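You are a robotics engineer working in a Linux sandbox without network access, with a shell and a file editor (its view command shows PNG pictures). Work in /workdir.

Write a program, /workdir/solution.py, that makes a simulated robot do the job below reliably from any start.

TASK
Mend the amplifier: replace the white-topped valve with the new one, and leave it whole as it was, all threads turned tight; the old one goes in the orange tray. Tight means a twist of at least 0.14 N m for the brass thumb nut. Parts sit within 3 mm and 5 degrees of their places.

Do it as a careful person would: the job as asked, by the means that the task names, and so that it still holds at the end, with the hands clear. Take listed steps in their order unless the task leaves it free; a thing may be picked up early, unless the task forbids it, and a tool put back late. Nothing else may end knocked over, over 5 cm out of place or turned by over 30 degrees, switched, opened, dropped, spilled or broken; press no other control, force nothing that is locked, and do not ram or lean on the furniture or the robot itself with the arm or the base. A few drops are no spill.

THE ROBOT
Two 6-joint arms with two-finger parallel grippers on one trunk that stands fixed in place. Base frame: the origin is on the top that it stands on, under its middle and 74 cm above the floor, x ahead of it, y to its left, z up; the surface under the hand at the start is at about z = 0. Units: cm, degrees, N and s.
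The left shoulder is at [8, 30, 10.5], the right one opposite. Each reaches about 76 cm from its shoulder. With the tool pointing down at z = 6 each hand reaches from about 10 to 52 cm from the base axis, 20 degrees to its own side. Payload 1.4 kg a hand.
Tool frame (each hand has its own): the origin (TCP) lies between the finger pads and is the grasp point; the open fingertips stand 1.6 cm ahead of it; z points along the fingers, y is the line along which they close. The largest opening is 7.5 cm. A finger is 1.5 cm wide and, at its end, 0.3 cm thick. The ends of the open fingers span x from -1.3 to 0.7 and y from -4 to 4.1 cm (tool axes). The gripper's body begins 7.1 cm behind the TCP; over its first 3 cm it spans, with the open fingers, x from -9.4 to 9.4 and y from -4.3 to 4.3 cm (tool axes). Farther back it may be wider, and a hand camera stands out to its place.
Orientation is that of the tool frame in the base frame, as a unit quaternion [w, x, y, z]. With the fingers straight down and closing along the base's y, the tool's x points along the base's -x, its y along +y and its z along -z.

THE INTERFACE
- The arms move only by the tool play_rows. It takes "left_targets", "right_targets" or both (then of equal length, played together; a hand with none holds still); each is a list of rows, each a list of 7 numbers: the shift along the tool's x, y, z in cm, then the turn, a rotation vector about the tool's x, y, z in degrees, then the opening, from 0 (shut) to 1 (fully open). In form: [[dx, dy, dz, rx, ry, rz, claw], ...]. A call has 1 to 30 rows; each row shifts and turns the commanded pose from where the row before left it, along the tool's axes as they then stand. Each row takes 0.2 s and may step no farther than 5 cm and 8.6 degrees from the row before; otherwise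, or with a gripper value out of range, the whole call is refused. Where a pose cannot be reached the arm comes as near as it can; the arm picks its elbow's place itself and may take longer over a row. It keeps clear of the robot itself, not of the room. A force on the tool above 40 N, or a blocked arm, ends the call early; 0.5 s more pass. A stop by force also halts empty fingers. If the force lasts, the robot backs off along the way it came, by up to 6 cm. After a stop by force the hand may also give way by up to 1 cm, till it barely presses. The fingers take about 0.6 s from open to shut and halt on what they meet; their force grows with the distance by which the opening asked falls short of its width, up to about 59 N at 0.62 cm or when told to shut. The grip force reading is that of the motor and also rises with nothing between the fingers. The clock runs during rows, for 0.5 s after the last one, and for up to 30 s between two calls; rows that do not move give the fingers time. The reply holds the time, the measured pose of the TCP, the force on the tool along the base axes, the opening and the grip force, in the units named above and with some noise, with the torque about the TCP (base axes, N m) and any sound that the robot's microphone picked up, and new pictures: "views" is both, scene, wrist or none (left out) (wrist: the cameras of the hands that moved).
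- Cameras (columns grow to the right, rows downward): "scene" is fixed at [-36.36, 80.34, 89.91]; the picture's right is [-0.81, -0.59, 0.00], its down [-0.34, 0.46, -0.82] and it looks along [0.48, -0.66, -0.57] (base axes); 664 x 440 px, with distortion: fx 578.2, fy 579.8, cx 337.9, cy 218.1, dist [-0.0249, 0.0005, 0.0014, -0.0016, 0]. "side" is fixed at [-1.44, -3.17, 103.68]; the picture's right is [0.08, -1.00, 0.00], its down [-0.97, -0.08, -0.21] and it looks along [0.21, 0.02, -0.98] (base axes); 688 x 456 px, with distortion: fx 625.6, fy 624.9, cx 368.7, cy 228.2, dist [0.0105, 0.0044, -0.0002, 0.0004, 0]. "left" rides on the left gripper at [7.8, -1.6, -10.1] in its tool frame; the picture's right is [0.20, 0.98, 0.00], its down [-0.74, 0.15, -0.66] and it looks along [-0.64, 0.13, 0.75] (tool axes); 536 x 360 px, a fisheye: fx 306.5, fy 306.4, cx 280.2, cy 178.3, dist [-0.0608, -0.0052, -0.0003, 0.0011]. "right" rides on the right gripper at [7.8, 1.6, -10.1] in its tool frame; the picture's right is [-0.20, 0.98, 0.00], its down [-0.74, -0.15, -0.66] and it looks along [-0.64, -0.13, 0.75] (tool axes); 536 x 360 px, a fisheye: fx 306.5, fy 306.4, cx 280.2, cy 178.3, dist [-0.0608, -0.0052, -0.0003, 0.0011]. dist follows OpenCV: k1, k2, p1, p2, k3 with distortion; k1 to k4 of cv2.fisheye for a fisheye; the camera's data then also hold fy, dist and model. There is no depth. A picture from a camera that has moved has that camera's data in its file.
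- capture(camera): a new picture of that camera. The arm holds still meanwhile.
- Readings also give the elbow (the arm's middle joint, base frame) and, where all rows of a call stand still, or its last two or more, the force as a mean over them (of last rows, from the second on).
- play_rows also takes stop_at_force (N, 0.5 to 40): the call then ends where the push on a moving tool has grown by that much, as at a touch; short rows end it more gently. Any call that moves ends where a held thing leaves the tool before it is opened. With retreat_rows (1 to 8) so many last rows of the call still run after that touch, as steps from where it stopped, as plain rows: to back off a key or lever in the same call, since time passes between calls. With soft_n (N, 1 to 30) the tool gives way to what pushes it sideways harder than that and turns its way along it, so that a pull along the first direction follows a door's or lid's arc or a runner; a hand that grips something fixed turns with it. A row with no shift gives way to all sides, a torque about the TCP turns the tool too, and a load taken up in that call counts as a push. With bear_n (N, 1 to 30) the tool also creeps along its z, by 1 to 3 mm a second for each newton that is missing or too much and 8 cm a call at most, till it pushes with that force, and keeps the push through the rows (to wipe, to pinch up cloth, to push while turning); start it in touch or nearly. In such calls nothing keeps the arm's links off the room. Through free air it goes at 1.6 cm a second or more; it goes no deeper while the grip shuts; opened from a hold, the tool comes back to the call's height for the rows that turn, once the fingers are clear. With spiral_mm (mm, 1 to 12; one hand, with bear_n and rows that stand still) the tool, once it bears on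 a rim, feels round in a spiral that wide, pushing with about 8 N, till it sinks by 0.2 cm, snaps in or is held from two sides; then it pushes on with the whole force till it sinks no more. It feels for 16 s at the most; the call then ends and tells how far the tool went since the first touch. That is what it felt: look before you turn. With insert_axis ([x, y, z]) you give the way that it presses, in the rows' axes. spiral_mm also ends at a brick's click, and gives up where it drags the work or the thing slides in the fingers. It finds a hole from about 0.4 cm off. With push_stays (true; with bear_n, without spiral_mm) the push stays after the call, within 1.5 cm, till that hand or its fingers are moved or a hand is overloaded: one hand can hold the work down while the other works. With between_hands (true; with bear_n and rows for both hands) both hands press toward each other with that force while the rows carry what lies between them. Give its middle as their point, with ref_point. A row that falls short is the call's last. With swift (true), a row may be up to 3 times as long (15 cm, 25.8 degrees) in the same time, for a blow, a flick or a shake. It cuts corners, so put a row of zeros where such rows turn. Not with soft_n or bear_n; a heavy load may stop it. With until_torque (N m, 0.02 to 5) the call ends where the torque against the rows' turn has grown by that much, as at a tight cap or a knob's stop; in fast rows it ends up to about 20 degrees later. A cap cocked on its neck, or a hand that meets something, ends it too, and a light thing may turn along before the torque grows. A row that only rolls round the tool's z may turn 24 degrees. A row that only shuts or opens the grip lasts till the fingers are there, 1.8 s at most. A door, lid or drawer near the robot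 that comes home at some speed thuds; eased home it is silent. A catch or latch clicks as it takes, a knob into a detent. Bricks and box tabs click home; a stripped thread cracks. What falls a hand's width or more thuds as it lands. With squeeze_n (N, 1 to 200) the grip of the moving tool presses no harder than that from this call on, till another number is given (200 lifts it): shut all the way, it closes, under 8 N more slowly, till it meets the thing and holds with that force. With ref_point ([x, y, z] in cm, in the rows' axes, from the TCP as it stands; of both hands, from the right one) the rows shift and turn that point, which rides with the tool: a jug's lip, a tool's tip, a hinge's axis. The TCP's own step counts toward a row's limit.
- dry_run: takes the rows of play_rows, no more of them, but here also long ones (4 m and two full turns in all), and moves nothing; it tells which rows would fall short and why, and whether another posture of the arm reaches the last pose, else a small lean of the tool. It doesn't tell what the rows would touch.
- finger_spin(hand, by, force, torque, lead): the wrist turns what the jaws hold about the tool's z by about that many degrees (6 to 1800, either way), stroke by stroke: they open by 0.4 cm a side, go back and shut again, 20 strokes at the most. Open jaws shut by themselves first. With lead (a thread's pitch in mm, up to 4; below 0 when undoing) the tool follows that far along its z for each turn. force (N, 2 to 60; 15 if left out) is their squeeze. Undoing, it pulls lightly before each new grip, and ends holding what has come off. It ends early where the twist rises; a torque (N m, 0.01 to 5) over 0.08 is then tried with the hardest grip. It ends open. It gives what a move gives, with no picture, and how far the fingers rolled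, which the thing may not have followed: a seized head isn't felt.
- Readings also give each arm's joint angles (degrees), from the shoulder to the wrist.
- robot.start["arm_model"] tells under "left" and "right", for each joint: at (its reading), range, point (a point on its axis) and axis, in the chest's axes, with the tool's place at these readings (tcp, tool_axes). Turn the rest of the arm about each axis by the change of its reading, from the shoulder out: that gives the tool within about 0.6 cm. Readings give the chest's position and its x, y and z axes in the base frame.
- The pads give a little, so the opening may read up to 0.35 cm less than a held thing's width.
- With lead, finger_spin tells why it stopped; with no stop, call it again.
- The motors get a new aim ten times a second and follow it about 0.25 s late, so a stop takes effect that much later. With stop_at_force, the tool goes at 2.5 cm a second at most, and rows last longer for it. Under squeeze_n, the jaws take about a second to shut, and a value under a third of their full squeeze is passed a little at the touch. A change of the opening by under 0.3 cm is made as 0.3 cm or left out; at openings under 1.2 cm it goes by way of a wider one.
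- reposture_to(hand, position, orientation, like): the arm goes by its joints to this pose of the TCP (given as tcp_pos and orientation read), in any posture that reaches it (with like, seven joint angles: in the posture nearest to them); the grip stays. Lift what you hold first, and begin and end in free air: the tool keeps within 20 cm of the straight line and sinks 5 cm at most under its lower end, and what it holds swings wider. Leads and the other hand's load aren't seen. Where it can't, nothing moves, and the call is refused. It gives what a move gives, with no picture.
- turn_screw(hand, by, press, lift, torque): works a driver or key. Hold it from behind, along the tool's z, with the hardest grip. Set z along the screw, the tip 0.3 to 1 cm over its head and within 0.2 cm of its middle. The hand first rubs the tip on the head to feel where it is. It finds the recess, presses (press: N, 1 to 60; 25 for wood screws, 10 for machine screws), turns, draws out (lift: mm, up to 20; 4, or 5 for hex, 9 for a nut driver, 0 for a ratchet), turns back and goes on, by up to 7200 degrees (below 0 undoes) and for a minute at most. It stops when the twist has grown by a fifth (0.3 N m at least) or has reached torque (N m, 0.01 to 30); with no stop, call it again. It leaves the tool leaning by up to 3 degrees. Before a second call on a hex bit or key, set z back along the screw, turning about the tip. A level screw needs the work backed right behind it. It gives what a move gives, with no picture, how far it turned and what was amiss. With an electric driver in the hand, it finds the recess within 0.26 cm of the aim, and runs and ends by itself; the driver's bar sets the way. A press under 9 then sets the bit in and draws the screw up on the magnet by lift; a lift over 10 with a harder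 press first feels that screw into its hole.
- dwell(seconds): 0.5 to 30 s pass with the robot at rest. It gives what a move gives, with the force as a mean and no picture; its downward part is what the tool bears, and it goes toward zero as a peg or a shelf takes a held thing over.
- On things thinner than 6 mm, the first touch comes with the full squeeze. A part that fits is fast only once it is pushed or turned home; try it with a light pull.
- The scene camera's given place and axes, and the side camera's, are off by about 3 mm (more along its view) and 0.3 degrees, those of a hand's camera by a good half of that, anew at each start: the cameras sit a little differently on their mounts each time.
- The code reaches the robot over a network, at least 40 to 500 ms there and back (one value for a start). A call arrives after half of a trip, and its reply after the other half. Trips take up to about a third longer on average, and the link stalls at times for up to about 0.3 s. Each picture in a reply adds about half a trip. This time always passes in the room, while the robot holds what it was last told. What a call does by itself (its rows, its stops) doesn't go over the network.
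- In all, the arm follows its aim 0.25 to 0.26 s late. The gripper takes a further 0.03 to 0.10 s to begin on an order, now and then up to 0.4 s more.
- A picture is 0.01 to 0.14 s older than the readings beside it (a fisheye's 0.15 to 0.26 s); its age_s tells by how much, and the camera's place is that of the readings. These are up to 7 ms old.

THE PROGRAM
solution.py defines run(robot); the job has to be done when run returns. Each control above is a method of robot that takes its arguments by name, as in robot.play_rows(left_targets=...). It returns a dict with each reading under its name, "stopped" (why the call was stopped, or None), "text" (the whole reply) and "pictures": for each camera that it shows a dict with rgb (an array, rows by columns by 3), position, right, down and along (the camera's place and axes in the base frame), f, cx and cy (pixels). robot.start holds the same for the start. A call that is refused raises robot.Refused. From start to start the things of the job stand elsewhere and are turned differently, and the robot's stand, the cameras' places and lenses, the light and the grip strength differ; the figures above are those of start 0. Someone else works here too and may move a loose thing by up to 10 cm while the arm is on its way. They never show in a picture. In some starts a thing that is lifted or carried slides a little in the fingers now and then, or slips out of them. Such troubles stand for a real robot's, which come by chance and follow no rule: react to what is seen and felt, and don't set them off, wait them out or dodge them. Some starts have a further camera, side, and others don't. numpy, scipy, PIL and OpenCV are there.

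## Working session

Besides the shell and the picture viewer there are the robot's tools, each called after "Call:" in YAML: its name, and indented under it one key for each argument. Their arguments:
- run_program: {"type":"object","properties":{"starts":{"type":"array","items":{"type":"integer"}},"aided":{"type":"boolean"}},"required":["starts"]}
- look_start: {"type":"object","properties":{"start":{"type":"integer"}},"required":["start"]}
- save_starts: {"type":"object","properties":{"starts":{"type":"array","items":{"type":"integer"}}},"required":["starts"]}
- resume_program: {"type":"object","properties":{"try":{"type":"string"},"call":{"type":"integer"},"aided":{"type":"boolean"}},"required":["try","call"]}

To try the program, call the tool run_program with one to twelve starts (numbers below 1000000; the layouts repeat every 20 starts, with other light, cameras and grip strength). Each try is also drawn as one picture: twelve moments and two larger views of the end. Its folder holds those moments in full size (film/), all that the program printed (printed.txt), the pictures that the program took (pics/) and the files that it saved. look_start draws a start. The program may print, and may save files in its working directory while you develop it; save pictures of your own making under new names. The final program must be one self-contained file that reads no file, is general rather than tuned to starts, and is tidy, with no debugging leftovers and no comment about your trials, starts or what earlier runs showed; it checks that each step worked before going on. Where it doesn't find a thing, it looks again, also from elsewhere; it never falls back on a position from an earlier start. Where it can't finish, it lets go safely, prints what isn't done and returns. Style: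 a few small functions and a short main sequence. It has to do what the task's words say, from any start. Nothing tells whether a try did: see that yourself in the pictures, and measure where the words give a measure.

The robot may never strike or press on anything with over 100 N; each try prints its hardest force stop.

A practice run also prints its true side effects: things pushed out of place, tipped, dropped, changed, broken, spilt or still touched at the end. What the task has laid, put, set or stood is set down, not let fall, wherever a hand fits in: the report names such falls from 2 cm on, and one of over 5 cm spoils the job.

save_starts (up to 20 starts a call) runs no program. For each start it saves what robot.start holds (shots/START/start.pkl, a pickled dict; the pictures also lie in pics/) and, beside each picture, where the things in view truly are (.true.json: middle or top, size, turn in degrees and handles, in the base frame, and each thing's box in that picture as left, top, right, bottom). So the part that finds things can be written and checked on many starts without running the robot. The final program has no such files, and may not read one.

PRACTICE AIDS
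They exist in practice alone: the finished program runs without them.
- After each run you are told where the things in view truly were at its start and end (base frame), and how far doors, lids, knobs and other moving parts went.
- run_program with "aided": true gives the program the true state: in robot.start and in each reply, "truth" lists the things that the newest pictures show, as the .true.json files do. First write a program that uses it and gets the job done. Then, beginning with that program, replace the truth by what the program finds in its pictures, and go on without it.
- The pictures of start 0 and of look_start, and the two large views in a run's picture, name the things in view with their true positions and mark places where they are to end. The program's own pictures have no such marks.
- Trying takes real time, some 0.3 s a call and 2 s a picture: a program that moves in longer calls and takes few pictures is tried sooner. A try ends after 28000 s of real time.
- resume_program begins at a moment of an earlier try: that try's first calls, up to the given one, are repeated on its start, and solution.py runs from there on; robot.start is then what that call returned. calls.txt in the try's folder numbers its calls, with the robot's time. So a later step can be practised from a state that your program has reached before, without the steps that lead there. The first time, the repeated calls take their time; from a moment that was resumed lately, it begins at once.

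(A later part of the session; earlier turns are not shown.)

Call:
run_program:
  starts: [112,113,114,115,116,117,118,119,120,121,122,123]

```text
start 112: the program ran to its end; ended at 1396 s after 893 calls; force stops 0; side effects: none; picture: runs/028_start112/film.png
truly, at the start (base frame, cm): valve amplifier middle [22.6, 8.1, 8.0], turned -67.0 degrees; valve guard middle [19.6, 6.9, 14.1], turned -67.0 degrees; valve middle [17.7, 11.4, 8.8], turned -67.0 degrees; valve middle [44.9, -11.5, 1.5], turned 148.0 degrees; valve middle [21.6, 2.3, 8.8], turned -67.0 degrees; brass thumb nut middle [15.8, 15.8, 15.5], turned -67.0 degrees; brass thumb nut middle [23.5, -2.1, 15.5], turned -67.0 degrees; white-topped valve middle [19.6, 6.9, 8.8], turned -67.0 degrees; orange tray top [32.7, 30.0, 0.4], turned -90.0 degrees; orange tray middle [32.7, 30.0, 1.4], turned -90.0 degrees; amplifier leaflet middle [51.8, 17.6, 13.3], turned -88.0 degrees; microphone grille middle [32.7, 47.0, 2.4], turned -90.0 degrees; valve holder middle [31.7, -12.0, 1.7], turned 90.0 degrees; orange rubber damper middle [24.7, 48.0, 0.4], turned -90.0 degrees; blue microphone sleeve middle [32.7, 55.0, 3.3], turned -90.0 degrees; microphone capsule middle [17.7, 48.0, 1.1], turned -90.0 degrees
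truly, at the end (base frame, cm): valve amplifier middle [22.6, 8.1, 8.0], turned -67.0 degrees; valve guard middle [19.5, 6.9, 14.1], turned -67.0 degrees; valve middle [17.7, 11.4, 8.8], turned -67.0 degrees; valve middle [19.6, 6.9, 8.8], turned -67.0 degrees; valve middle [21.6, 2.3, 8.8], turned -67.0 degrees; brass thumb nut middle [15.8, 15.8, 15.5], turned -176.0 degrees; brass thumb nut middle [23.5, -2.1, 15.5], turned 111.0 degrees; white-topped valve middle [33.8, 29.5, 1.9], turned -114.0 degrees; orange tray top [32.7, 30.0, 0.4], turned -90.0 degrees; valve holder middle [31.7, -12.0, 1.7], turned 90.0 degrees; amplifier leaflet middle [51.8, 17.6, 13.3], turned -88.0 degrees; orange tray middle [32.7, 30.0, 1.4], turned -90.0 degrees; valve amplifier volume knob middle [18.9, -3.0, 2.7], turned to -0.0 degrees (shut -135.0, open 135.0); microphone grille middle [32.7, 47.0, 2.4], turned -90.0 degrees; orange rubber damper middle [24.7, 48.0, 0.4], turned -90.0 degrees; microphone capsule middle [17.7, 48.0, 1.1], turned -90.0 degrees
truly, parts that move: valve amplifier volume knob turns from -135 (shut) to 135 (open) degrees: 0 at the start, 0 to 0 on the way, -0 at the end
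The new valve is in, the guard is on, both nuts are tight and the old valve lies in the tray.

start 113: the program ran to its end; ended at 1521 s after 858 calls; force stops 0; side effects: none; picture: runs/028_start113/film.png
truly, at the start (base frame, cm): valve amplifier middle [31.5, -3.6, 8.0], turned -79.0 degrees; valve guard middle [28.3, -4.2, 14.1], turned -79.0 degrees; valve middle [27.4, 0.7, 8.8], turned -79.0 degrees; valve middle [46.7, -7.9, 1.5], turned 26.0 degrees; valve middle [29.3, -9.1, 8.8], turned -79.0 degrees; brass thumb nut middle [26.5, 5.3, 15.5], turned -79.0 degrees; brass thumb nut middle [30.2, -13.7, 15.5], turned -79.0 degrees; white-topped valve middle [28.3, -4.2, 8.8], turned -79.0 degrees; orange tray top [42.7, 20.0, 0.4], turned -90.0 degrees; microphone grille middle [42.7, 37.0, 2.4], turned -90.0 degrees; valve holder middle [41.7, -22.0, 1.7], turned 90.0 degrees; orange tray middle [42.7, 20.0, 1.4], turned -90.0 degrees; orange rubber damper middle [34.7, 38.0, 0.4], turned -90.0 degrees; blue microphone sleeve middle [42.7, 45.0, 3.3], turned -90.0 degrees; microphone capsule middle [27.7, 38.0, 1.1], turned -90.0 degrees; yellow foam liner middle [34.7, 45.0, 1.5], turned -90.0 degrees
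truly, at the end (base frame, cm): valve amplifier middle [31.5, -3.6, 8.0], turned -79.0 degrees; valve guard middle [28.3, -4.2, 14.1], turned -79.0 degrees; valve middle [27.4, 0.7, 8.8], turned -79.0 degrees; valve middle [28.3, -4.2, 8.8], turned -79.0 degrees; valve middle [29.3, -9.1, 8.8], turned -79.0 degrees; brass thumb nut middle [26.5, 5.3, 15.5], turned -26.0 degrees; brass thumb nut middle [30.2, -13.7, 15.5], turned -169.0 degrees; white-topped valve middle [43.8, 22.4, 1.9], turned -90.0 degrees; orange tray top [42.8, 20.0, 0.4], turned -90.0 degrees; valve amplifier volume knob middle [25.6, -13.7, 2.7], turned to -0.0 degrees (shut -135.0, open 135.0); valve holder middle [41.7, -22.0, 1.7], turned 90.0 degrees; orange tray middle [42.8, 20.0, 1.4], turned -90.0 degrees; microphone capsule middle [27.7, 38.0, 1.1], turned -90.0 degrees; microphone grille middle [42.7, 37.0, 2.4], turned -90.0 degrees; orange rubber damper middle [34.7, 38.0, 0.4], turned -90.0 degrees; yellow foam liner middle [34.7, 45.0, 1.5], turned -90.0 degrees
truly, parts that move: valve amplifier volume knob turns from -135 (shut) to 135 (open) degrees: 0 at the start, 0 to 0 on the way, -0 at the end
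#163 the thumb nut slipped out of the fingers
#372 the new valve is not where it was
The new valve is in, the guard is on, both nuts are tight and the old valve lies in the tray.

start 114: the program ran to its end; ended at 2020 s after 958 calls; force stops 0; side effects: none; picture: runs/028_start114/film.png
truly, at the start (base frame, cm): valve amplifier middle [22.8, 5.2, 8.0], turned -95.0 degrees; valve guard middle [19.6, 5.5, 14.1], turned -95.0 degrees; valve middle [20.1, 10.5, 8.8], turned -95.0 degrees; valve middle [34.7, -11.1, 1.5], turned -150.0 degrees; valve middle [19.1, 0.6, 8.8], turned -95.0 degrees; brass thumb nut middle [20.5, 15.2, 15.5], turned -95.0 degrees; brass thumb nut middle [18.7, -4.1, 15.5], turned -95.0 degrees; white-topped valve middle [19.6, 5.5, 8.8], turned -95.0 degrees; orange tray top [25.5, 23.1, 0.4], turned 93.0 degrees; microphone grille middle [32.7, 42.0, 2.4], turned -90.0 degrees; valve holder middle [31.7, -17.0, 1.7], turned 90.0 degrees; orange tray middle [25.5, 23.1, 1.4], turned 93.0 degrees; orange rubber damper middle [24.7, 43.0, 0.4], turned -90.0 degrees; blue microphone sleeve middle [32.7, 50.0, 3.3], turned -90.0 degrees; yellow foam liner middle [24.7, 50.0, 1.5], turned -90.0 degrees; microphone capsule middle [17.7, 43.0, 1.1], turned -90.0 degrees
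truly, at the end (base frame, cm): valve amplifier middle [22.8, 5.2, 8.0], turned -95.0 degrees; valve guard middle [19.5, 5.5, 14.1], turned -96.0 degrees; valve middle [20.0, 10.5, 8.8], turned -95.0 degrees; valve middle [19.6, 5.5, 8.8], turned -96.0 degrees; valve middle [19.1, 0.6, 8.8], turned -95.0 degrees; brass thumb nut middle [20.5, 15.2, 15.5], turned -80.0 degrees; brass thumb nut middle [18.7, -4.1, 15.5], turned 99.0 degrees; white-topped valve middle [26.7, 24.2, 1.9], turned 117.0 degrees; orange tray top [25.5, 23.1, 0.4], turned 92.0 degrees; valve holder middle [31.7, -17.0, 1.7], turned 90.0 degrees; orange tray middle [25.5, 23.1, 1.4], turned 92.0 degrees; microphone grille middle [32.7, 42.0, 2.4], turned -90.0 degrees; orange rubber damper middle [24.7, 43.0, 0.4], turned -90.0 degrees; amplifier leaflet middle [51.5, -0.3, 13.3], turned -92.0 degrees; valve amplifier volume knob middle [14.2, -2.8, 2.7], turned to 0.0 degrees (shut -135.0, open 135.0); microphone capsule middle [17.7, 43.0, 1.1], turned -90.0 degrees
truly, parts that move: valve amplifier volume knob turns from -135 (shut) to 135 (open) degrees: 0 at the start, 0 to 0 on the way, 0 at the end
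#80 the amplifier is nowhere to be seen
#161 the amplifier is nowhere to be seen
The new valve is in, the guard is on, both nuts are tight and the old valve lies in the tray.

start 115: the program ran to its end; ended at 1289 s after 744 calls; force stops 0; side effects: none; picture: runs/028_start115/film.png
truly, at the start (base frame, cm): valve amplifier middle [19.6, 1.4, 8.0], turned -76.0 degrees; valve guard middle [16.5, 0.7, 14.1], turned -76.0 degrees; valve middle [15.4, 5.5, 8.8], turned -76.0 degrees; valve middle [21.2, -21.7, 1.5], turned 118.0 degrees; valve middle [17.7, -4.2, 8.8], turned -76.0 degrees; brass thumb nut middle [14.3, 10.1, 15.5], turned -76.0 degrees; brass thumb nut middle [18.8, -8.7, 15.5], turned -76.0 degrees; white-topped valve middle [16.5, 0.7, 8.8], turned -76.0 degrees; orange tray top [35.3, 8.8, 0.4], turned 175.0 degrees; microphone grille middle [32.7, 37.0, 2.4], turned -90.0 degrees; valve holder middle [31.7, -22.0, 1.7], turned 90.0 degrees; blue microphone sleeve middle [32.7, 45.0, 3.3], turned -90.0 degrees; orange rubber damper middle [24.7, 38.0, 0.4], turned -90.0 degrees; yellow foam liner middle [24.7, 45.0, 1.5], turned -90.0 degrees; orange tray middle [35.3, 8.8, 1.4], turned 175.0 degrees; microphone capsule middle [17.7, 38.0, 1.1], turned -90.0 degrees
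truly, at the end (base frame, cm): valve amplifier middle [19.6, 1.4, 8.0], turned -76.0 degrees; valve guard middle [16.5, 0.6, 14.1], turned -77.0 degrees; valve middle [15.3, 5.6, 8.8], turned -76.0 degrees; valve middle [16.5, 0.7, 8.8], turned -76.0 degrees; valve middle [17.7, -4.2, 8.8], turned -76.0 degrees; brass thumb nut middle [14.3, 10.1, 15.5], turned -54.0 degrees; brass thumb nut middle [18.8, -8.7, 15.5], turned -94.0 degrees; white-topped valve middle [35.9, 8.8, 1.9], turned -7.0 degrees; orange tray top [35.3, 8.8, 0.4], turned 175.0 degrees; valve holder middle [31.7, -22.0, 1.7], turned 90.0 degrees; microphone grille middle [32.7, 37.0, 2.4], turned -90.0 degrees; valve amplifier volume knob middle [14.2, -8.9, 2.7], turned to -0.0 degrees (shut -135.0, open 135.0); orange tray middle [35.3, 8.8, 1.4], turned 175.0 degrees; orange rubber damper middle [24.7, 38.0, 0.4], turned -90.0 degrees; amplifier leaflet middle [53.4, -4.3, 13.3], turned -90.0 degrees; blue microphone sleeve middle [32.7, 45.0, 3.3], turned -90.0 degrees
truly, parts that move: valve amplifier volume knob turns from -135 (shut) to 135 (open) degrees: 0 at the start, 0 to 0 on the way, -0 at the end
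The new valve is in, the guard is on, both nuts are tight and the old valve lies in the tray.

start 116: the program ran to its end; ended at 1529 s after 789 calls; force stops 0; side effects: none; picture: runs/028_start116/film.png
truly, at the start (base frame, cm): valve amplifier middle [27.7, -0.4, 8.0], turned -89.0 degrees; valve guard middle [24.5, -0.4, 14.1], turned -89.0 degrees; valve middle [24.4, 4.6, 8.8], turned -89.0 degrees; valve middle [33.6, -18.3, 1.5], turned 44.0 degrees; valve middle [24.6, -5.4, 8.8], turned -89.0 degrees; brass thumb nut middle [24.3, 9.3, 15.5], turned -89.0 degrees; brass thumb nut middle [24.7, -10.1, 15.5], turned -89.0 degrees; white-topped valve middle [24.5, -0.4, 8.8], turned -89.0 degrees; orange tray top [42.7, 10.0, 0.4], turned -90.0 degrees; microphone grille middle [42.7, 27.0, 2.4], turned -90.0 degrees; blue microphone sleeve middle [42.7, 35.0, 3.3], turned -90.0 degrees; valve holder middle [41.7, -32.0, 1.7], turned 90.0 degrees; orange rubber damper middle [34.7, 28.0, 0.4], turned -90.0 degrees; yellow foam liner middle [34.7, 35.0, 1.5], turned -90.0 degrees; microphone capsule middle [27.7, 28.0, 1.1], turned -90.0 degrees; stand stem middle [27.7, 35.0, 2.4], turned -90.0 degrees
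truly, at the end (base frame, cm): valve amplifier middle [27.7, -0.4, 8.0], turned -89.0 degrees; valve guard middle [24.5, -0.4, 14.1], turned -89.0 degrees; valve middle [24.4, 4.6, 8.8], turned -89.0 degrees; valve middle [24.5, -0.4, 8.8], turned -89.0 degrees; valve middle [24.6, -5.4, 8.8], turned -89.0 degrees; brass thumb nut middle [24.3, 9.3, 15.5], turned -13.0 degrees; brass thumb nut middle [24.7, -10.1, 15.5], turned -52.0 degrees; white-topped valve middle [43.1, 7.7, 1.9], turned -90.0 degrees; orange tray top [42.7, 10.0, 0.4], turned -90.0 degrees; microphone capsule middle [27.7, 28.0, 1.1], turned -90.0 degrees; microphone grille middle [42.7, 27.0, 2.4], turned -90.0 degrees; orange rubber damper middle [34.7, 28.0, 0.4], turned -90.0 degrees; yellow foam liner middle [34.7, 35.0, 1.5], turned -90.0 degrees; stand stem middle [27.7, 35.0, 2.4], turned -90.0 degrees; blue microphone sleeve middle [42.7, 35.0, 3.3], turned -90.0 degrees; valve holder middle [41.7, -32.0, 1.7], turned 90.0 degrees
truly, parts that move: valve amplifier volume knob turns from -135 (shut) to 135 (open) degrees: 0 at the start, 0 to 0 on the way, 0 at the end
#597 the thumb nut slipped out of the fingers
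The new valve is in, the guard is on, both nuts are tight and the old valve lies in the tray.

start 117: the program ran to its end; ended at 1568 s after 908 calls; force stops 0; side effects: none; picture: runs/028_start117/film.png
truly, at the start (base frame, cm): valve amplifier middle [27.7, -1.1, 8.0], turned -96.0 degrees; valve guard middle [24.5, -0.7, 14.1], turned -96.0 degrees; valve middle [25.0, 4.3, 8.8], turned -96.0 degrees; valve middle [42.7, -1.8, 1.5], turned -23.0 degrees; valve middle [23.9, -5.7, 8.8], turned -96.0 degrees; brass thumb nut middle [25.5, 8.9, 15.5], turned -96.0 degrees; brass thumb nut middle [23.4, -10.4, 15.5], turned -96.0 degrees; white-topped valve middle [24.5, -0.7, 8.8], turned -96.0 degrees; orange tray top [44.0, 20.0, 0.4], turned 177.0 degrees; orange tray middle [44.0, 20.0, 1.4], turned 177.0 degrees; microphone grille middle [42.7, 47.0, 2.4], turned -90.0 degrees; valve holder middle [41.7, -12.0, 1.7], turned 90.0 degrees; orange rubber damper middle [34.7, 48.0, 0.4], turned -90.0 degrees; microphone capsule middle [27.7, 48.0, 1.1], turned -90.0 degrees; green circuit board middle [29.0, -52.0, 2.9], turned -90.0 degrees; blue microphone sleeve middle [42.7, 55.0, 3.3], turned -90.0 degrees
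truly, at the end (base frame, cm): valve amplifier middle [27.7, -1.1, 8.0], turned -96.0 degrees; valve guard middle [24.4, -0.8, 14.1], turned -96.0 degrees; valve middle [25.0, 4.3, 8.8], turned -96.0 degrees; valve middle [24.5, -0.7, 8.8], turned -96.0 degrees; valve middle [23.9, -5.7, 8.8], turned -96.0 degrees; brass thumb nut middle [25.5, 8.9, 15.5], turned -90.0 degrees; brass thumb nut middle [23.4, -10.4, 15.5], turned -20.0 degrees; white-topped valve middle [43.7, 18.8, 1.9], turned -7.0 degrees; orange tray top [44.0, 19.9, 0.4], turned 177.0 degrees; valve amplifier volume knob middle [19.0, -9.0, 2.7], turned to 0.0 degrees (shut -135.0, open 135.0); valve holder middle [41.7, -12.0, 1.7], turned 90.0 degrees; orange tray middle [44.0, 19.9, 1.4], turned 177.0 degrees; microphone capsule middle [27.7, 48.0, 1.1], turned -90.0 degrees; microphone grille middle [42.7, 47.0, 2.4], turned -90.0 degrees; orange rubber damper middle [34.7, 48.0, 0.4], turned -90.0 degrees; green circuit board middle [29.0, -52.0, 2.9], turned -90.0 degrees
truly, parts that move: valve amplifier volume knob turns from -135 (shut) to 135 (open) degrees: 0 at the start, 0 to 0 on the way, 0 at the end
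The new valve is in, the guard is on, both nuts are tight and the old valve lies in the tray.

start 118: the program ran to its end; ended at 1376 s after 755 calls; force stops 0; side effects: none; picture: runs/028_start118/film.png
truly, at the start (base frame, cm): valve amplifier middle [26.6, 0.5, 8.0], turned -63.0 degrees; valve guard middle [23.8, -1.0, 14.1], turned -63.0 degrees; valve middle [21.5, 3.5, 8.8], turned -63.0 degrees; valve middle [44.7, -1.7, 1.5], turned -40.0 degrees; valve middle [26.1, -5.4, 8.8], turned -63.0 degrees; brass thumb nut middle [19.4, 7.7, 15.5], turned -63.0 degrees; brass thumb nut middle [28.2, -9.6, 15.5], turned -63.0 degrees; white-topped valve middle [23.8, -1.0, 8.8], turned -63.0 degrees; orange tray top [42.7, 20.0, 0.4], turned -90.0 degrees; microphone grille middle [42.7, 37.0, 2.4], turned -90.0 degrees; valve holder middle [41.7, -22.0, 1.7], turned 90.0 degrees; orange tray middle [42.7, 20.0, 1.4], turned -90.0 degrees; orange rubber damper middle [34.7, 38.0, 0.4], turned -90.0 degrees; blue microphone sleeve middle [42.7, 45.0, 3.3], turned -90.0 degrees; microphone capsule middle [27.7, 38.0, 1.1], turned -90.0 degrees; yellow foam liner middle [34.7, 45.0, 1.5], turned -90.0 degrees
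truly, at the end (base frame, cm): valve amplifier middle [26.6, 0.5, 8.0], turned -63.0 degrees; valve guard middle [23.8, -1.0, 14.1], turned -64.0 degrees; valve middle [21.5, 3.5, 8.8], turned -63.0 degrees; valve middle [23.8, -1.0, 8.8], turned -63.0 degrees; valve middle [26.0, -5.4, 8.8], turned -63.0 degrees; brass thumb nut middle [19.4, 7.7, 15.5], turned -95.0 degrees; brass thumb nut middle [28.2, -9.6, 15.5], turned 28.0 degrees; white-topped valve middle [43.2, 19.9, 1.9], turned 90.0 degrees; orange tray top [42.7, 20.0, 0.4], turned -90.0 degrees; valve holder middle [41.7, -22.0, 1.7], turned 90.0 degrees; valve amplifier volume knob middle [23.7, -10.9, 2.7], turned to -0.0 degrees (shut -135.0, open 135.0); orange tray middle [42.7, 20.0, 1.4], turned -90.0 degrees; microphone capsule middle [27.7, 38.0, 1.1], turned -90.0 degrees; microphone grille middle [42.7, 37.0, 2.4], turned -90.0 degrees; orange rubber damper middle [34.7, 38.0, 0.4], turned -90.0 degrees; yellow foam liner middle [34.7, 45.0, 1.5], turned -90.0 degrees
truly, parts that move: valve amplifier volume knob turns from -135 (shut) to 135 (open) degrees: 0 at the start, 0 to 0 on the way, -0 at the end
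#331 the new valve is not where it was
The new valve is in, the guard is on, both nuts are tight and the old valve lies in the tray.

start 119: the program ran to its end; ended at 1878 s after 976 calls; force stops 0; side effects: none; picture: runs/028_start119/film.png
truly, at the start (base frame, cm): valve amplifier middle [22.3, -7.5, 8.0], turned -129.0 degrees; valve guard middle [19.8, -5.5, 14.1], turned -129.0 degrees; valve middle [22.9, -1.6, 8.8], turned -129.0 degrees; valve middle [40.1, -10.6, 1.5], turned -134.0 degrees; valve middle [16.6, -9.3, 8.8], turned -129.0 degrees; brass thumb nut middle [25.9, 2.1, 15.5], turned -129.0 degrees; brass thumb nut middle [13.7, -13.0, 15.5], turned -129.0 degrees; white-topped valve middle [19.8, -5.5, 8.8], turned -129.0 degrees; orange tray top [37.7, 15.0, 0.4], turned -90.0 degrees; microphone grille middle [37.7, 32.0, 2.4], turned -90.0 degrees; valve holder middle [36.7, -27.0, 1.7], turned 90.0 degrees; blue microphone sleeve middle [37.7, 40.0, 3.3], turned -90.0 degrees; orange rubber damper middle [29.7, 33.0, 0.4], turned -90.0 degrees; yellow foam liner middle [29.7, 40.0, 1.5], turned -90.0 degrees; orange tray middle [37.7, 15.0, 1.4], turned -90.0 degrees; microphone capsule middle [22.7, 33.0, 1.1], turned -90.0 degrees
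truly, at the end (base frame, cm): valve amplifier middle [22.3, -7.5, 8.0], turned -129.0 degrees; valve guard middle [19.8, -5.5, 14.1], turned -129.0 degrees; valve middle [22.9, -1.6, 8.8], turned -129.0 degrees; valve middle [19.8, -5.5, 8.8], turned -129.0 degrees; valve middle [16.6, -9.4, 8.8], turned -129.0 degrees; brass thumb nut middle [25.9, 2.0, 15.5], turned -51.0 degrees; brass thumb nut middle [13.7, -13.0, 15.5], turned -20.0 degrees; white-topped valve middle [37.7, 15.0, 1.9], turned 85.0 degrees; orange tray top [37.7, 15.0, 0.4], turned -90.0 degrees; valve holder middle [36.7, -27.0, 1.7], turned 90.0 degrees; microphone grille middle [37.7, 32.0, 2.4], turned -90.0 degrees; microphone capsule middle [22.7, 33.0, 1.1], turned -90.0 degrees; orange rubber damper middle [29.7, 33.0, 0.4], turned -90.0 degrees; orange tray middle [37.7, 15.0, 1.4], turned -90.0 degrees; blue microphone sleeve middle [37.7, 40.0, 3.3], turned -90.0 degrees; yellow foam liner middle [29.7, 40.0, 1.5], turned -90.0 degrees
truly, parts that move: valve amplifier volume knob turns from -135 (shut) to 135 (open) degrees: 0 at the start, 0 to 0 on the way, 0 at the end
#473 the guard is not where it was
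The new valve is in, the guard is on, both nuts are tight and the old valve lies in the tray.

start 120: the program ran to its end; ended at 1526 s after 813 calls; force stops 0; side effects: none; picture: runs/028_start120/film.png
truly, at the start (base frame, cm): valve amplifier middle [23.2, -0.9, 8.0], turned -94.0 degrees; valve guard middle [20.0, -0.7, 14.1], turned -94.0 degrees; valve middle [20.4, 4.3, 8.8], turned -94.0 degrees; valve middle [19.4, -23.1, 1.5], turned -98.0 degrees; valve middle [19.6, -5.7, 8.8], turned -94.0 degrees; brass thumb nut middle [20.7, 9.0, 15.5], turned -94.0 degrees; brass thumb nut middle [19.2, -10.3, 15.5], turned -94.0 degrees; white-topped valve middle [20.0, -0.7, 8.8], turned -94.0 degrees; orange tray top [32.7, 20.0, 0.4], turned -90.0 degrees; microphone grille middle [32.7, 37.0, 2.4], turned -90.0 degrees; valve holder middle [31.7, -22.0, 1.7], turned 90.0 degrees; orange tray middle [32.7, 20.0, 1.4], turned -90.0 degrees; blue microphone sleeve middle [32.7, 45.0, 3.3], turned -90.0 degrees; orange rubber damper middle [24.7, 38.0, 0.4], turned -90.0 degrees; yellow foam liner middle [24.7, 45.0, 1.5], turned -90.0 degrees; microphone capsule middle [17.7, 38.0, 1.1], turned -90.0 degrees
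truly, at the end (base frame, cm): valve amplifier middle [23.2, -0.9, 8.0], turned -94.0 degrees; valve guard middle [20.0, -0.6, 14.1], turned -95.0 degrees; valve middle [20.4, 4.3, 8.8], turned -94.0 degrees; valve middle [20.0, -0.7, 8.8], turned -95.0 degrees; valve middle [19.6, -5.7, 8.8], turned -94.0 degrees; brass thumb nut middle [20.7, 9.0, 15.5], turned 173.0 degrees; brass thumb nut middle [19.2, -10.3, 15.5], turned -47.0 degrees; white-topped valve middle [33.7, 20.2, 1.9], turned -100.0 degrees; orange tray top [32.8, 20.0, 0.4], turned -90.0 degrees; valve holder middle [31.7, -22.0, 1.7], turned 90.0 degrees; orange tray middle [32.8, 20.0, 1.4], turned -90.0 degrees; microphone grille middle [32.7, 37.0, 2.4], turned -90.0 degrees; orange rubber damper middle [24.7, 38.0, 0.4], turned -90.0 degrees; blue microphone sleeve middle [32.7, 45.0, 3.3], turned -90.0 degrees; microphone capsule middle [17.7, 38.0, 1.1], turned -90.0 degrees; valve amplifier volume knob middle [14.8, -9.1, 2.7], turned to 0.0 degrees (shut -135.0, open 135.0)
truly, parts that move: valve amplifier volume knob turns from -135 (shut) to 135 (open) degrees: 0 at the start, 0 to 0 on the way, 0 at the end
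#422 the guard is not where it was
The new valve is in, the guard is on, both nuts are tight and the old valve lies in the tray.

start 121: the program ran to its end; ended at 1662 s after 924 calls; force stops 0; side effects: none; picture: runs/028_start121/film.png
truly, at the start (base frame, cm): valve amplifier middle [22.0, 4.4, 8.0], turned -64.0 degrees; valve guard middle [19.1, 3.0, 14.1], turned -64.0 degrees; valve middle [16.9, 7.4, 8.8], turned -64.0 degrees; valve middle [19.9, -16.8, 1.5], turned -17.0 degrees; valve middle [21.3, -1.5, 8.8], turned -64.0 degrees; brass thumb nut middle [14.8, 11.6, 15.5], turned -64.0 degrees; brass thumb nut middle [23.4, -5.7, 15.5], turned -64.0 degrees; white-topped valve middle [19.1, 3.0, 8.8], turned -64.0 degrees; orange tray top [37.7, 25.0, 0.4], turned -90.0 degrees; orange tray middle [37.7, 25.0, 1.4], turned -90.0 degrees; microphone grille middle [37.7, 42.0, 2.4], turned -90.0 degrees; valve holder middle [36.7, -17.0, 1.7], turned 90.0 degrees; orange rubber damper middle [29.7, 43.0, 0.4], turned -90.0 degrees; blue microphone sleeve middle [37.7, 50.0, 3.3], turned -90.0 degrees; amplifier leaflet middle [56.7, 12.5, 13.3], turned -93.0 degrees; microphone capsule middle [22.7, 43.0, 1.1], turned -90.0 degrees
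truly, at the end (base frame, cm): valve amplifier middle [22.0, 4.4, 8.0], turned -64.0 degrees; valve guard middle [19.1, 3.0, 14.1], turned -64.0 degrees; valve middle [16.9, 7.4, 8.8], turned -64.0 degrees; valve middle [19.1, 3.0, 8.8], turned -64.0 degrees; valve middle [21.3, -1.5, 8.8], turned -64.0 degrees; brass thumb nut middle [14.8, 11.6, 15.5], turned -177.0 degrees; brass thumb nut middle [23.4, -5.7, 15.5], turned 36.0 degrees; white-topped valve middle [38.9, 26.3, 1.9], turned 69.0 degrees; orange tray top [37.8, 25.0, 0.4], turned -90.0 degrees; valve holder middle [36.7, -17.0, 1.7], turned 90.0 degrees; orange tray middle [37.8, 25.0, 1.4], turned -90.0 degrees; valve amplifier volume knob middle [18.9, -6.9, 2.7], turned to 0.0 degrees (shut -135.0, open 135.0); microphone grille middle [37.7, 42.0, 2.4], turned -90.0 degrees; amplifier leaflet middle [56.7, 12.5, 13.3], turned -93.0 degrees; microphone capsule middle [22.7, 43.0, 1.1], turned -90.0 degrees; orange rubber damper middle [29.7, 43.0, 0.4], turned -90.0 degrees
truly, parts that move: valve amplifier volume knob turns from -135 (shut) to 135 (open) degrees: 0 at the start, 0 to 0 on the way, 0 at the end
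The new valve is in, the guard is on, both nuts are tight and the old valve lies in the tray.

start 122: the program ran to its end; ended at 1987 s after 987 calls; force stops 0; side effects: none; picture: runs/028_start122/film.png
truly, at the start (base frame, cm): valve amplifier middle [17.2, -5.6, 8.0], turned -83.0 degrees; valve guard middle [14.1, -6.0, 14.1], turned -83.0 degrees; valve middle [13.4, -1.1, 8.8], turned -83.0 degrees; valve middle [36.3, -20.0, 1.5], turned -23.0 degrees; valve middle [14.7, -11.0, 8.8], turned -83.0 degrees; brass thumb nut middle [12.9, 3.6, 15.5], turned -83.0 degrees; brass thumb nut middle [15.2, -15.7, 15.5], turned -83.0 degrees; white-topped valve middle [14.1, -6.0, 8.8], turned -83.0 degrees; orange tray top [30.6, 15.8, 0.4], turned -148.0 degrees; microphone grille middle [32.7, 42.0, 2.4], turned -90.0 degrees; valve holder middle [31.7, -17.0, 1.7], turned 90.0 degrees; orange tray middle [30.6, 15.8, 1.4], turned -148.0 degrees; orange rubber damper middle [24.7, 43.0, 0.4], turned -90.0 degrees; blue microphone sleeve middle [32.7, 50.0, 3.3], turned -90.0 degrees; yellow foam liner middle [24.7, 50.0, 1.5], turned -90.0 degrees; microphone capsule middle [17.7, 43.0, 1.1], turned -90.0 degrees
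truly, at the end (base frame, cm): valve amplifier middle [17.2, -5.6, 8.0], turned -83.0 degrees; valve guard middle [14.0, -5.9, 14.1], turned -83.0 degrees; valve middle [13.4, -1.1, 8.8], turned -83.0 degrees; valve middle [14.0, -6.0, 8.8], turned -83.0 degrees; valve middle [14.6, -11.0, 8.8], turned -83.0 degrees; brass thumb nut middle [12.9, 3.6, 15.5], turned 86.0 degrees; brass thumb nut middle [15.2, -15.7, 15.5], turned -9.0 degrees; white-topped valve middle [30.5, 16.8, 1.9], turned -171.0 degrees; orange tray top [30.6, 15.8, 0.4], turned -149.0 degrees; valve holder middle [31.7, -17.0, 1.7], turned 90.0 degrees; orange tray middle [30.6, 15.8, 1.4], turned -149.0 degrees; microphone grille middle [32.7, 42.0, 2.4], turned -90.0 degrees; valve amplifier volume knob middle [10.6, -15.3, 2.7], turned to -0.0 degrees (shut -135.0, open 135.0); amplifier leaflet middle [53.0, -3.8, 13.3], turned -90.0 degrees; orange rubber damper middle [24.7, 43.0, 0.4], turned -90.0 degrees; microphone capsule middle [17.7, 43.0, 1.1], turned -90.0 degrees
truly, parts that move: valve amplifier volume knob turns from -135 (shut) to 135 (open) degrees: 0 at the start, 0 to 0 on the way, -0 at the end
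#12 the right camera does not see the amplifier
#463 the right arm was stopped
#523 the guard is not where it was
The new valve is in, the guard is on, both nuts are tight and the old valve lies in the tray.

start 123: the program ran to its end; ended at 1760 s after 978 calls; force stops 0; side effects: none; picture: runs/028_start123/film.png
truly, at the start (base frame, cm): valve amplifier middle [16.2, 5.1, 8.0], turned -80.0 degrees; valve guard middle [13.1, 4.5, 14.1], turned -80.0 degrees; valve middle [12.2, 9.4, 8.8], turned -80.0 degrees; valve middle [23.8, -12.4, 1.5], turned -99.0 degrees; valve middle [14.0, -0.4, 8.8], turned -80.0 degrees; brass thumb nut middle [11.3, 14.0, 15.5], turned -80.0 degrees; brass thumb nut middle [14.8, -5.1, 15.5], turned -80.0 degrees; white-topped valve middle [13.1, 4.5, 8.8], turned -80.0 degrees; orange tray top [32.7, 20.0, 0.4], turned -90.0 degrees; microphone grille middle [32.7, 37.0, 2.4], turned -90.0 degrees; valve holder middle [31.7, -22.0, 1.7], turned 90.0 degrees; orange tray middle [32.7, 20.0, 1.4], turned -90.0 degrees; blue microphone sleeve middle [32.7, 45.0, 3.3], turned -90.0 degrees; orange rubber damper middle [24.7, 38.0, 0.4], turned -90.0 degrees; yellow foam liner middle [24.7, 45.0, 1.5], turned -90.0 degrees; amplifier leaflet middle [51.5, -2.0, 13.3], turned -90.0 degrees
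truly, at the end (base frame, cm): valve amplifier middle [16.2, 5.1, 8.0], turned -80.0 degrees; valve guard middle [13.0, 4.6, 14.1], turned -80.0 degrees; valve middle [12.2, 9.4, 8.8], turned -80.0 degrees; valve middle [13.1, 4.5, 8.8], turned -79.0 degrees; valve middle [14.0, -0.4, 8.8], turned -80.0 degrees; brass thumb nut middle [11.3, 14.0, 15.5], turned -113.0 degrees; brass thumb nut middle [14.8, -5.1, 15.5], turned 43.0 degrees; white-topped valve middle [32.1, 22.4, 1.9], turned 89.0 degrees; orange tray top [32.7, 20.0, 0.4], turned -90.0 degrees; valve holder middle [31.7, -22.0, 1.7], turned 90.0 degrees; orange tray middle [32.7, 20.0, 1.4], turned -90.0 degrees; microphone grille middle [32.7, 37.0, 2.4], turned -90.0 degrees; orange rubber damper middle [24.7, 38.0, 0.4], turned -90.0 degrees; blue microphone sleeve middle [32.7, 45.0, 3.3], turned -90.0 degrees; yellow foam liner middle [24.7, 45.0, 1.5], turned -90.0 degrees; amplifier leaflet middle [51.5, -2.0, 13.3], turned -90.0 degrees
truly, parts that move: valve amplifier volume knob turns from -135 (shut) to 135 (open) degrees: 0 at the start, 0 to 0 on the way, -0 at the end
The new valve is in, the guard is on, both nuts are tight and the old valve lies in the tray.
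```

```bash
cd /workdir; cp -r src src_028; grep -n "MISHAP\|leant" runs/028_*/log.txt | head -30; head -60 runs/028_start114/log.txt; cat src/h_find.py
```

```text
runs/028_start113/log.txt:109:MISHAP the thumb nut slipped out of the fingers [('take_off', 1758), ('park', 1570), ('carry', 1537), ('travel', 745), ('run_rows', 716), ('call', 985), ('check_hold', 614)]
runs/028_start113/log.txt:241:MISHAP the new valve is not where it was [('plug_in', 1799), ('bring', 1511), ('pick', 1448), ('reach', 1411), ('confirm', 1049)]
runs/028_start114/log.txt:92:MISHAP the amplifier is nowhere to be seen [('look_round', 1296), ('find_amplifier', 1275), ('locate', 1241)]
runs/028_start114/log.txt:180:MISHAP the amplifier is nowhere to be seen [('check_places', 1856), ('find_again', 1838), ('find_amplifier', 1275), ('locate', 1241)]
runs/028_start116/log.txt:342:MISHAP the thumb nut slipped out of the fingers [('put_nut_on', 1821), ('bring', 1503), ('pick', 1453), ('slide', 763), ('run_rows', 716), ('call', 985), ('check_hold', 614)]
runs/028_start118/log.txt:229:MISHAP the new valve is not where it was [('plug_in', 1799), ('bring', 1511), ('pick', 1448), ('reach', 1411), ('confirm', 1049)]
runs/028_start119/log.txt:276:MISHAP the guard is not where it was [('put_guard_on', 1812), ('bring', 1503), ('pick', 1448), ('reach', 1411), ('confirm', 1049)]
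runs/028_start120/log.txt:283:MISHAP the guard is not where it was [('put_guard_on', 1812), ('bring', 1503), ('pick', 1448), ('reach', 1411), ('confirm', 1049)]
runs/028_start122/log.txt:24:MISHAP the right camera does not see the amplifier [('look_round', 1298), ('calibrate', 1290)]
runs/028_start122/log.txt:302:MISHAP the right arm was stopped [('plug_in', 1799), ('bring', 1513), ('park', 1571), ('set_down', 1525), ('settle', 769)]
runs/028_start122/log.txt:361:MISHAP the guard is not where it was [('put_guard_on', 1812), ('bring', 1503), ('pick', 1448), ('reach', 1411), ('confirm', 1049)]
  carve scene 4
  carve side 5
  #0 look le hand 0.95/168
  #0 look ri hand 0.78/167
===== look_round 0 t 10.4 call 4
  carve scene 4
  carve side 5
candidates amplifier [(0.37, 51.5, -18.0, 20), (0.36, 39.0, -37.0, 170), (0.36, 50.0, -18.5, 300), (0.36, 48.0, -39.0, 210)]
recognise amplifier [0.09 0.09 0.06 0.04] [ 51.17 -21.25  -0.  ] lean 0
recognise amplifier [0.11 0.12 0.1  0.08] [ 51.51 -18.21   0.  ] lean 0
recognise amplifier [0.06 0.07 0.01 0.01] [ 40.92 -34.16   0.  ] lean 0
recognise amplifier [0. 0. 0. 0.] [ 39.55 -33.83  -0.  ] lean 0
recognise amplifier [0.   0.1  0.1  0.05] [ 48.51 -20.49  -0.  ] lean 0
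recognise amplifier [0.07 0.12 0.09 0.06] [ 48.42 -16.18   0.  ] lean 0
recognise amplifier [0.03 0.01 0.01 0.05] [ 50.05 -41.63   0.  ] lean 0
recognise amplifier [0.   0.   0.04 0.  ] [ 41.49 -32.59   0.  ] lean 0
  carve scene 4
  carve side 5
candidates amplifier [(0.35, 39.0, -37.0, 170), (0.35, 46.5, -38.0, 220), (0.34, 39.5, -43.0, 200), (0.34, 24.5, -33.0, 120)]
recognise amplifier [0.08 0.   0.06 0.04] [ 39.66 -33.61  -0.  ] lean 0
recognise amplifier [0. 0. 0. 0.] [ 39.6  -33.83  -0.  ] lean 0
recognise amplifier [0.05 0.   0.04 0.04] [ 44.82 -35.32   0.  ] lean 0
recognise amplifier [0.   0.   0.04 0.  ] [ 40.98 -31.89   0.  ] lean 0
recognise amplifier [0.   0.02 0.07 0.03] [ 37.12 -40.84  -0.  ] lean 0
recognise amplifier [0. 0. 0. 0.] [ 38.41 -40.    -0.  ] lean 0
recognise amplifier [0.03 0.01 0.04 0.04] [ 21.28 -35.08   0.  ] lean 0
recognise amplifier [0.02 0.08 0.   0.  ] [ 28.55 -33.41   0.  ] lean 0
  carve scene 4
  carve side 5
candidates amplifier [(0.39, 20.5, -3.0, 320), (0.38, 52.5, -15.0, 0), (0.37, 50.0, -18.5, 290), (0.37, 47.0, -40.0, 210)]
recognise amplifier [0.14 0.2  0.12 0.21] [23.44  1.9  -0.  ] lean 0
recognise amplifier [0.14 0.09 0.07 0.07] [21.84 -5.35  0.  ] lean 0
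recognise amplifier [0.05 0.07 0.05 0.09] [ 52.93 -11.1   -0.  ] lean 0
recognise amplifier [0.16 0.08 0.09 0.06] [ 55.9  -16.76   0.  ] lean 0
recognise amplifier [0.   0.04 0.03 0.06] [ 53.17 -17.33   0.  ] lean 0
recognise amplifier [0.11 0.12 0.08 0.09] [ 48.45 -16.14   0.  ] lean 0
recognise amplifier [0.   0.   0.01 0.04] [ 49.25 -42.34   0.  ] lean 0
recognise amplifier [0.   0.   0.05 0.  ] [ 40.93 -32.81   0.  ] lean 0
  carve scene 4
  carve side 5
  viewpoint right [10.  0.  0.] 4.1
  carve right 16
candidates amplifier [(0.39, 20.0, -2.5, 320), (0.39, 17.0, 7.0, 280), (0.38, 52.5, -15.0, 0), (0.37, 50.0, -18.5, 290)]
  viewpoint right [18.8  -4.41  6.44] 4.1
recognise amplifier [0.05 0.15 0.09 0.08] [19.75 -4.32  0.  ] lean 0
  viewpoint right [14.85  6.31  6.44] 4.1
recognise amplifier [0.34 0.11 0.04 0.13] [20.24  7.56  0.  ] lean 0
  viewpoint right [ 52.81 -17.24   6.44] 3.6
recognise amplifier [0.16 0.06 0.11 0.05] [ 55.95 -16.82   0.  ] lean 0
  viewpoint right [ 48.   -19.55   6.44] 4.0
recognise amplifier [0.17 0.18 0.04 0.07] [ 51.11 -17.05   0.  ] lean 0
  viewpoint right [10  0  0] 4.1
  carve right 18
  viewpoint right [20 20  0] 3.3
  carve right 18
  viewpoint left [ 20 -20   0] 4.0
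  carve left 17
candidates amplifier [(0.45, 22.5, 7.5, 260), (0.38, 52.5, -15.0, 0), (0.37, 50.0, -18.5, 290), (0.37, 47.5, -39.5, 210)]
  viewpoint right [20.25  7.59  6.44] 3.9
recognise amplifier [0.32 0.32 0.31 0.26] [19.81  6.72  0.  ] lean 0
# ---------------------------------------------------------------- finding things

SPOTS = np.array([(36, 22, 0), (20, 20, 0), (40, 4, 0), (20, -20, 0), (36, -22, 0), (40, -4, 0), (10, 0, 0),
                  (28, 38, 0), (28, -38, 0), (54, 30, 0), (54, -30, 0)])


def viewpoint(arm, target, distance, direction, count=15000):
    """The best posture for looking at a point from about this distance and direction, and a score for it."""
    world, eyes = arm.world, random_poses(arm.world.rng, count)
    spot, far = unit(world.rng.uniform((-0.17, -0.33, 1), (0.17, -0.17, 1), (count, 3))), world.rng.uniform(1, 1.5, count)
    along = np.einsum("nij,nj->ni", eyes[:, :3, :3], spot)
    eyes[:, :3, 3] = target - along * far[:, None] * distance
    T = eyes @ inv(arm.camera.relative())
    q = np.nan_to_num(arm.solve(T))
    score = 5 * along @ unit(direction) - 2 * far - norm(q - arm.joints) / 600 - 9 * (arm.chain.room(q) < 6)
    k = np.argsort(-score)[:700]
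    sight = world.distance(target - along[k, None] * np.arange(7, distance, 2)[:, None], clutter=False).min(1)
    cramped = (arm.margin(T[k], OPEN) < 2.5) | (apply(T[k], arm.bulk(OPEN)[:, :3])[..., 2].min(1) < 8.5)
    score = score[k] + np.minimum(sight, 3) / 2 - 9 * cramped
    return q[k[score.argmax()]], score.max()


def look_at(world, target, distance, direction=-UP, arms=None):
    """A view of a point with the camera of a free hand, or the nearest to it that can be had."""
    choices = [(*viewpoint(arm, target, distance, direction), arm) for arm in arms or world.arms if not arm.held]
    posture, score, arm = max(choices, key=lambda choice: choice[1])
    P("  viewpoint", arm.side, target, "%.1f" % score)  # DEV
    if score > 0:
        world.other(arm).travel(REST)
        arm.opening = OPEN
        arm.travel(posture)
    return world.view(arm.camera)


def survey(world, spots, fixed=True):
    """Views of the table by the fixed cameras and from above some spots, for finding things in them."""
    views = []
    for view in itertools.chain(map(world.view, world.cameras * fixed), (look_at(world, spot, 32) for spot in spots)):
        world.match(view, world.assembly())
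        view.depth = depth_image(view, world.scene())
        views.append(view)
        world.chart([view])
    return views


def size_up(world, point):
    """Look at a point from all round, to learn how much room there is beside it."""
    for yaw in range(0, 360, 60):
        world.chart([look_at(world, point, 32, turned(yaw)[:3, 0] * 0.6 - UP)])


def try_pose(thing, stills, T, doubt):
    """Fit a thing from a rough pose to views, each with its scene. Returns a score, the pose and the doubt."""
    for much in (1.3, 0.5, 0.3):
        thing.put(T)
        thing.loosen(doubt * much, pose(thing.middle()))
        for view, _ in stills:
            view.camera.put(view.eye, [0.1, 0.1, 0.1, 0.3, 0.3, 0.3])
        shares, lengths = np.transpose([fit(view, [thing], [thing, *scene], thing.belief)[0] for view, scene in stills])
        T = thing.pose()
    sunk = apply(T, thing.corners())[:, 2].min() < -0.7
    taken = any(norm(other.middle() - thing.middle()) < 2 for other in stills[0][1])
    bore = np.mean([bore_score(view, thing) - 0.45 for view, _ in stills]) if thing.name == "thumb nut" else 0
    return shares @ lengths / np.sum(lengths + 10) + 0.25 * bore - 0.06 * doubt[2] - (sunk or taken), T, doubt


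def recognise(world, views, thing, poses, askew=False):
    """Put the thing at the best fitting of some rough poses, which it may also be lying askew of.

    The views are taken one by one. Returns whether they bear it out.
    """
    thing.put(poses[0])
    twin, stills, trials = thing.twin(Belief()), [], [(0, T, FLAT) for T in poses]
    parts = [Thing(part.name, part.solids, twin.belief, local=part.relative(), parent=twin) for part in world.things if part.parent is thing]
    if askew:
        trials += [(0, raised(T, 1) @ pose(r=tilt), ASKEW) for T in poses[:2] for tilt in itertools.product((-20, 0, 20), (-6, 6), [0])]
    thing.local = None
    for view in views:
        stills.append((copy.copy(view), parts + [other.twin(Belief()) for other in world.scene() if thing not in (other, other.parent)]))
        stills[-1][0].camera = view.camera.twin(twin.belief)
        trials = [try_pose(twin, stills, T, doubt) for _, T, doubt in trials]
        score, T, doubt = max(trials, key=lambda trial: trial[0])
        P("recognise", thing.name, np.array([t[0] for t in trials]), T[:3, 3], "lean %.0f" % lean(T))  # DEV
        if score < 0.3:
            return False
        thing.put(T)
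    if score < max(0.5, world.needed(thing)):
        return False
    thing.loosen(doubt * (1.5 if parts else 0.3), pose(thing.middle()))
    world.match(view, [thing])
    world.chart([view])
    return True


def identify(world, thing, views, hints=()):
    """Take close looks at the likely places of a thing until it is found. One that was handled may also lie askew or on its seat."""
    places = [place @ thing.rests for place in (*hints, *candidates(views, thing))]
    directions, handled = [-UP], thing.seat is not None
    if handled:
        places.append(world.amplifier.pose() @ thing.seat @ [pose(), pose(UP * THREAD), *thing.rests])
    if handled or thing.keyed:
        directions = [turned(yaw)[:3, 0] * 0.8 - UP for yaw in world.rng.uniform(0, 360) + np.arange(3) * 120]
    for poses in places:
        close = (look_at(world, apply(poses[0], thing.corners().mean(0)), 19 + norm(np.ptp(thing.corners(), axis=0)) / 2, way) for way in directions)
        looks = [close] if views[-1].camera.parent else [[view] for view in views]
        if any(recognise(world, look, thing, poses, handled and not thing.round) for look in looks):
            return True
    thing.local = None
    return False


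def find_roll(world, valve):
    """Find how a lying valve is turned about its axis, from three views of its pins."""
    scores, scene = np.zeros(60), [valve, *world.hands]
    for side in (-0.35, 0, 0.35):
        axis, tips = valve.pose()[:3, 2:].T
        view = look_at(world, tips, 22, 0.6 * axis + side * np.cross(UP, axis) - UP)
        world.doubt(valve, 5)
        if not world.match(view, [valve]):
            raise Failed(f"the {valve.name} is not where it was")
        local, saved = valve.relative(), world.belief.save()
        for k in range(60):
            valve.put(local @ turned(6 * k))
            world.doubt(valve, 3)
            fit(view, [valve], scene, world.belief)
            scores[k] += roll_score(view, valve, scene)
            world.belief.restore(saved)
        valve.put(local)
        P("roll", sorted(((round(v), 6 * k) for k, v in enumerate(scores) if v >= max(scores[k - 1], scores[k - 59])), reverse=True)[:4], (inv(valve.pose()) @ view.eye)[:3, 3])  # DEV
    if scores.max() < 0:
        raise Failed(f"the pins of the {valve.name} are not to be seen")
    valve.put(local @ turned(6 * scores.argmax()), [0, 0, 0, 0, 0, 4])
    world.doubt(valve, 5)


def find_neck(world, nut):
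    """Find which way up a nut stands, by a look from as near as if to take it."""
    upright, arms = pose(nut.middle() - UP * NUT_HEIGHT / 2), [arm for arm in world.arms if not arm.held]
    scores = [rate(arm, nut, upright @ UPRIGHT_GRIPS) for arm in arms]
    side, k = best(scores)
    if np.isfinite(scores[side][k]):
        arm = arms[side]
        world.other(arm).travel(REST)
        arm.opening = nut.width + GAP
        arm.travel(arm.solve(raised(upright @ UPRIGHT_GRIPS[k], nut.lift)))
        if not recognise(world, [world.view(arm.camera)], nut, upright @ nut.rests[:2]):
            raise Failed(f"the {nut.name} is not where it was")


def locate(world, thing):
    """Look for a thing on the table, first round where it was last."""
    last = thing.last = thing.last if thing.local is None else thing.pose()
    spots = [last[:3, 3] * [1, 1, 0], *sorted(SPOTS, key=lambda spot: norm(spot - last[:3, 3]))]
    thing.local, thing.parent, views = None, None, []
    for part in (spots[:1], spots[1:4], spots[4:]):
        views += survey(world, part, fixed=not views)
        if identify(world, thing, views, [pose(spots[0])] * thing.round):
            if thing is world.guard and thing.pose()[:3, 0] @ last[:3, 0] < 0:
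                thing.put(thing.pose() @ turned(180), FLAT * 0.2)
            if thing in world.nuts and abs(thing.pose()[2, 2]) > 0.9:
                find_neck(world, thing)
            return
    raise Failed(f"the {thing.name} is nowhere to be seen")


def still_seated(world, thing):
    """Whether a look from one of two sides shows the thing in its place on the amplifier."""
    ways = world.amplifier.pose()[:3, 1] * [[0.6], [-0.6]] - UP
    world.doubt(thing, 5)
    return any(thing in world.match(look_at(world, thing.middle(), 23, way), world.assembly()) for way in ways)


def white_in_tray(world):
    """Whether a look into the tray shows the white top of the old valve."""
    view = look_at(world, world.tray.middle(), 27)
    world.doubt(world.tray, 10)
    if not world.match(view, [world.tray]):
        raise Failed("the tray is not where it was")
    inside = apply(world.tray.pose(), np.mgrid[-3.5:3.6:0.25, -5.5:5.6:0.25, 2.5:3].reshape(3, -1).T)
    brightness, redness, _, depth = view.probe(np.dstack([view.tones, depth_image(view, world.hands)]), inside)[0].T
    area = np.sum((redness < 0.2) & (brightness > np.median(brightness)) & (depth > 20)) * 0.25 ** 2
    P("white area", area)  # DEV
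    return area > 2.5


def find_amplifier(world):
    """Find the amplifier with the fixed cameras, swinging the arms aside where they hide it, or else with those of the hands."""
    amplifier = world.amplifier
    last = [] if amplifier.local is None else [amplifier.pose()]
    for swing in (0, -30, 25):
        for arm in world.arms:
            arm.travel(REST + np.eye(6)[0] * swing)
        amplifier.local = None
        if identify(world, amplifier, survey(world, []), [T @ inv(amplifier.rests[0]) for T in last]):
            return
    if not last:
        return locate(world, amplifier)
    amplifier.put(*last, FLAT)
    if not still_seated(world, amplifier):
        raise Failed("the amplifier is nowhere to be seen")


def calibrate(world, arm):
    """Learn the errors of an arm from views of the amplifier."""
    inward, found = -np.sign(arm.chain.points[0, 1]), 0
    for direction in ((0.5, 0.5 * inward, -1), (0, 0, -1), (-0.4, 0.5 * inward, -1)):
        view = look_at(world, world.amplifier.middle(), 29, direction, [arm])
        if world.amplifier in world.match(view, world.assembly()):
            world.chart([view])
            found += 1
    if found < 2:
        raise Failed(f"the {arm.side} camera does not see the amplifier")


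def look_round(world):
    for part in (world.guard, *world.nuts, *world.valves):
        part.put(part.seat, FLAT * 0.025 * (not part.keyed), world.amplifier)
    find_amplifier(world)
    for arm in world.arms[::-1]:
        calibrate(world, arm)
    views = survey(world, SPOTS[:6])
    identify(world, world.holder, views)
    for thing in (world.new, world.tray):
        if not identify(world, thing, views):
            locate(world, thing)


def wake(world):
    """Learn the cameras' colours and mounts from the first pictures, and draw the hands back and up."""
    for camera in world.cameras + [arm.camera for arm in world.arms]:
        picture = world.robot.start["pictures"][camera.name]
        camera.cast = colour_cast(world.view(camera, picture))
        if camera.parent:
            world.match(world.view(camera, picture), [camera.parent.hand])
        else:
            world.heights = carve(world.heights, world.view(camera, picture))
    for arm in world.arms:
        arm.slide(pose((-8, 0, 2)) @ arm.tool(), 2)
        arm.travel(REST)
```

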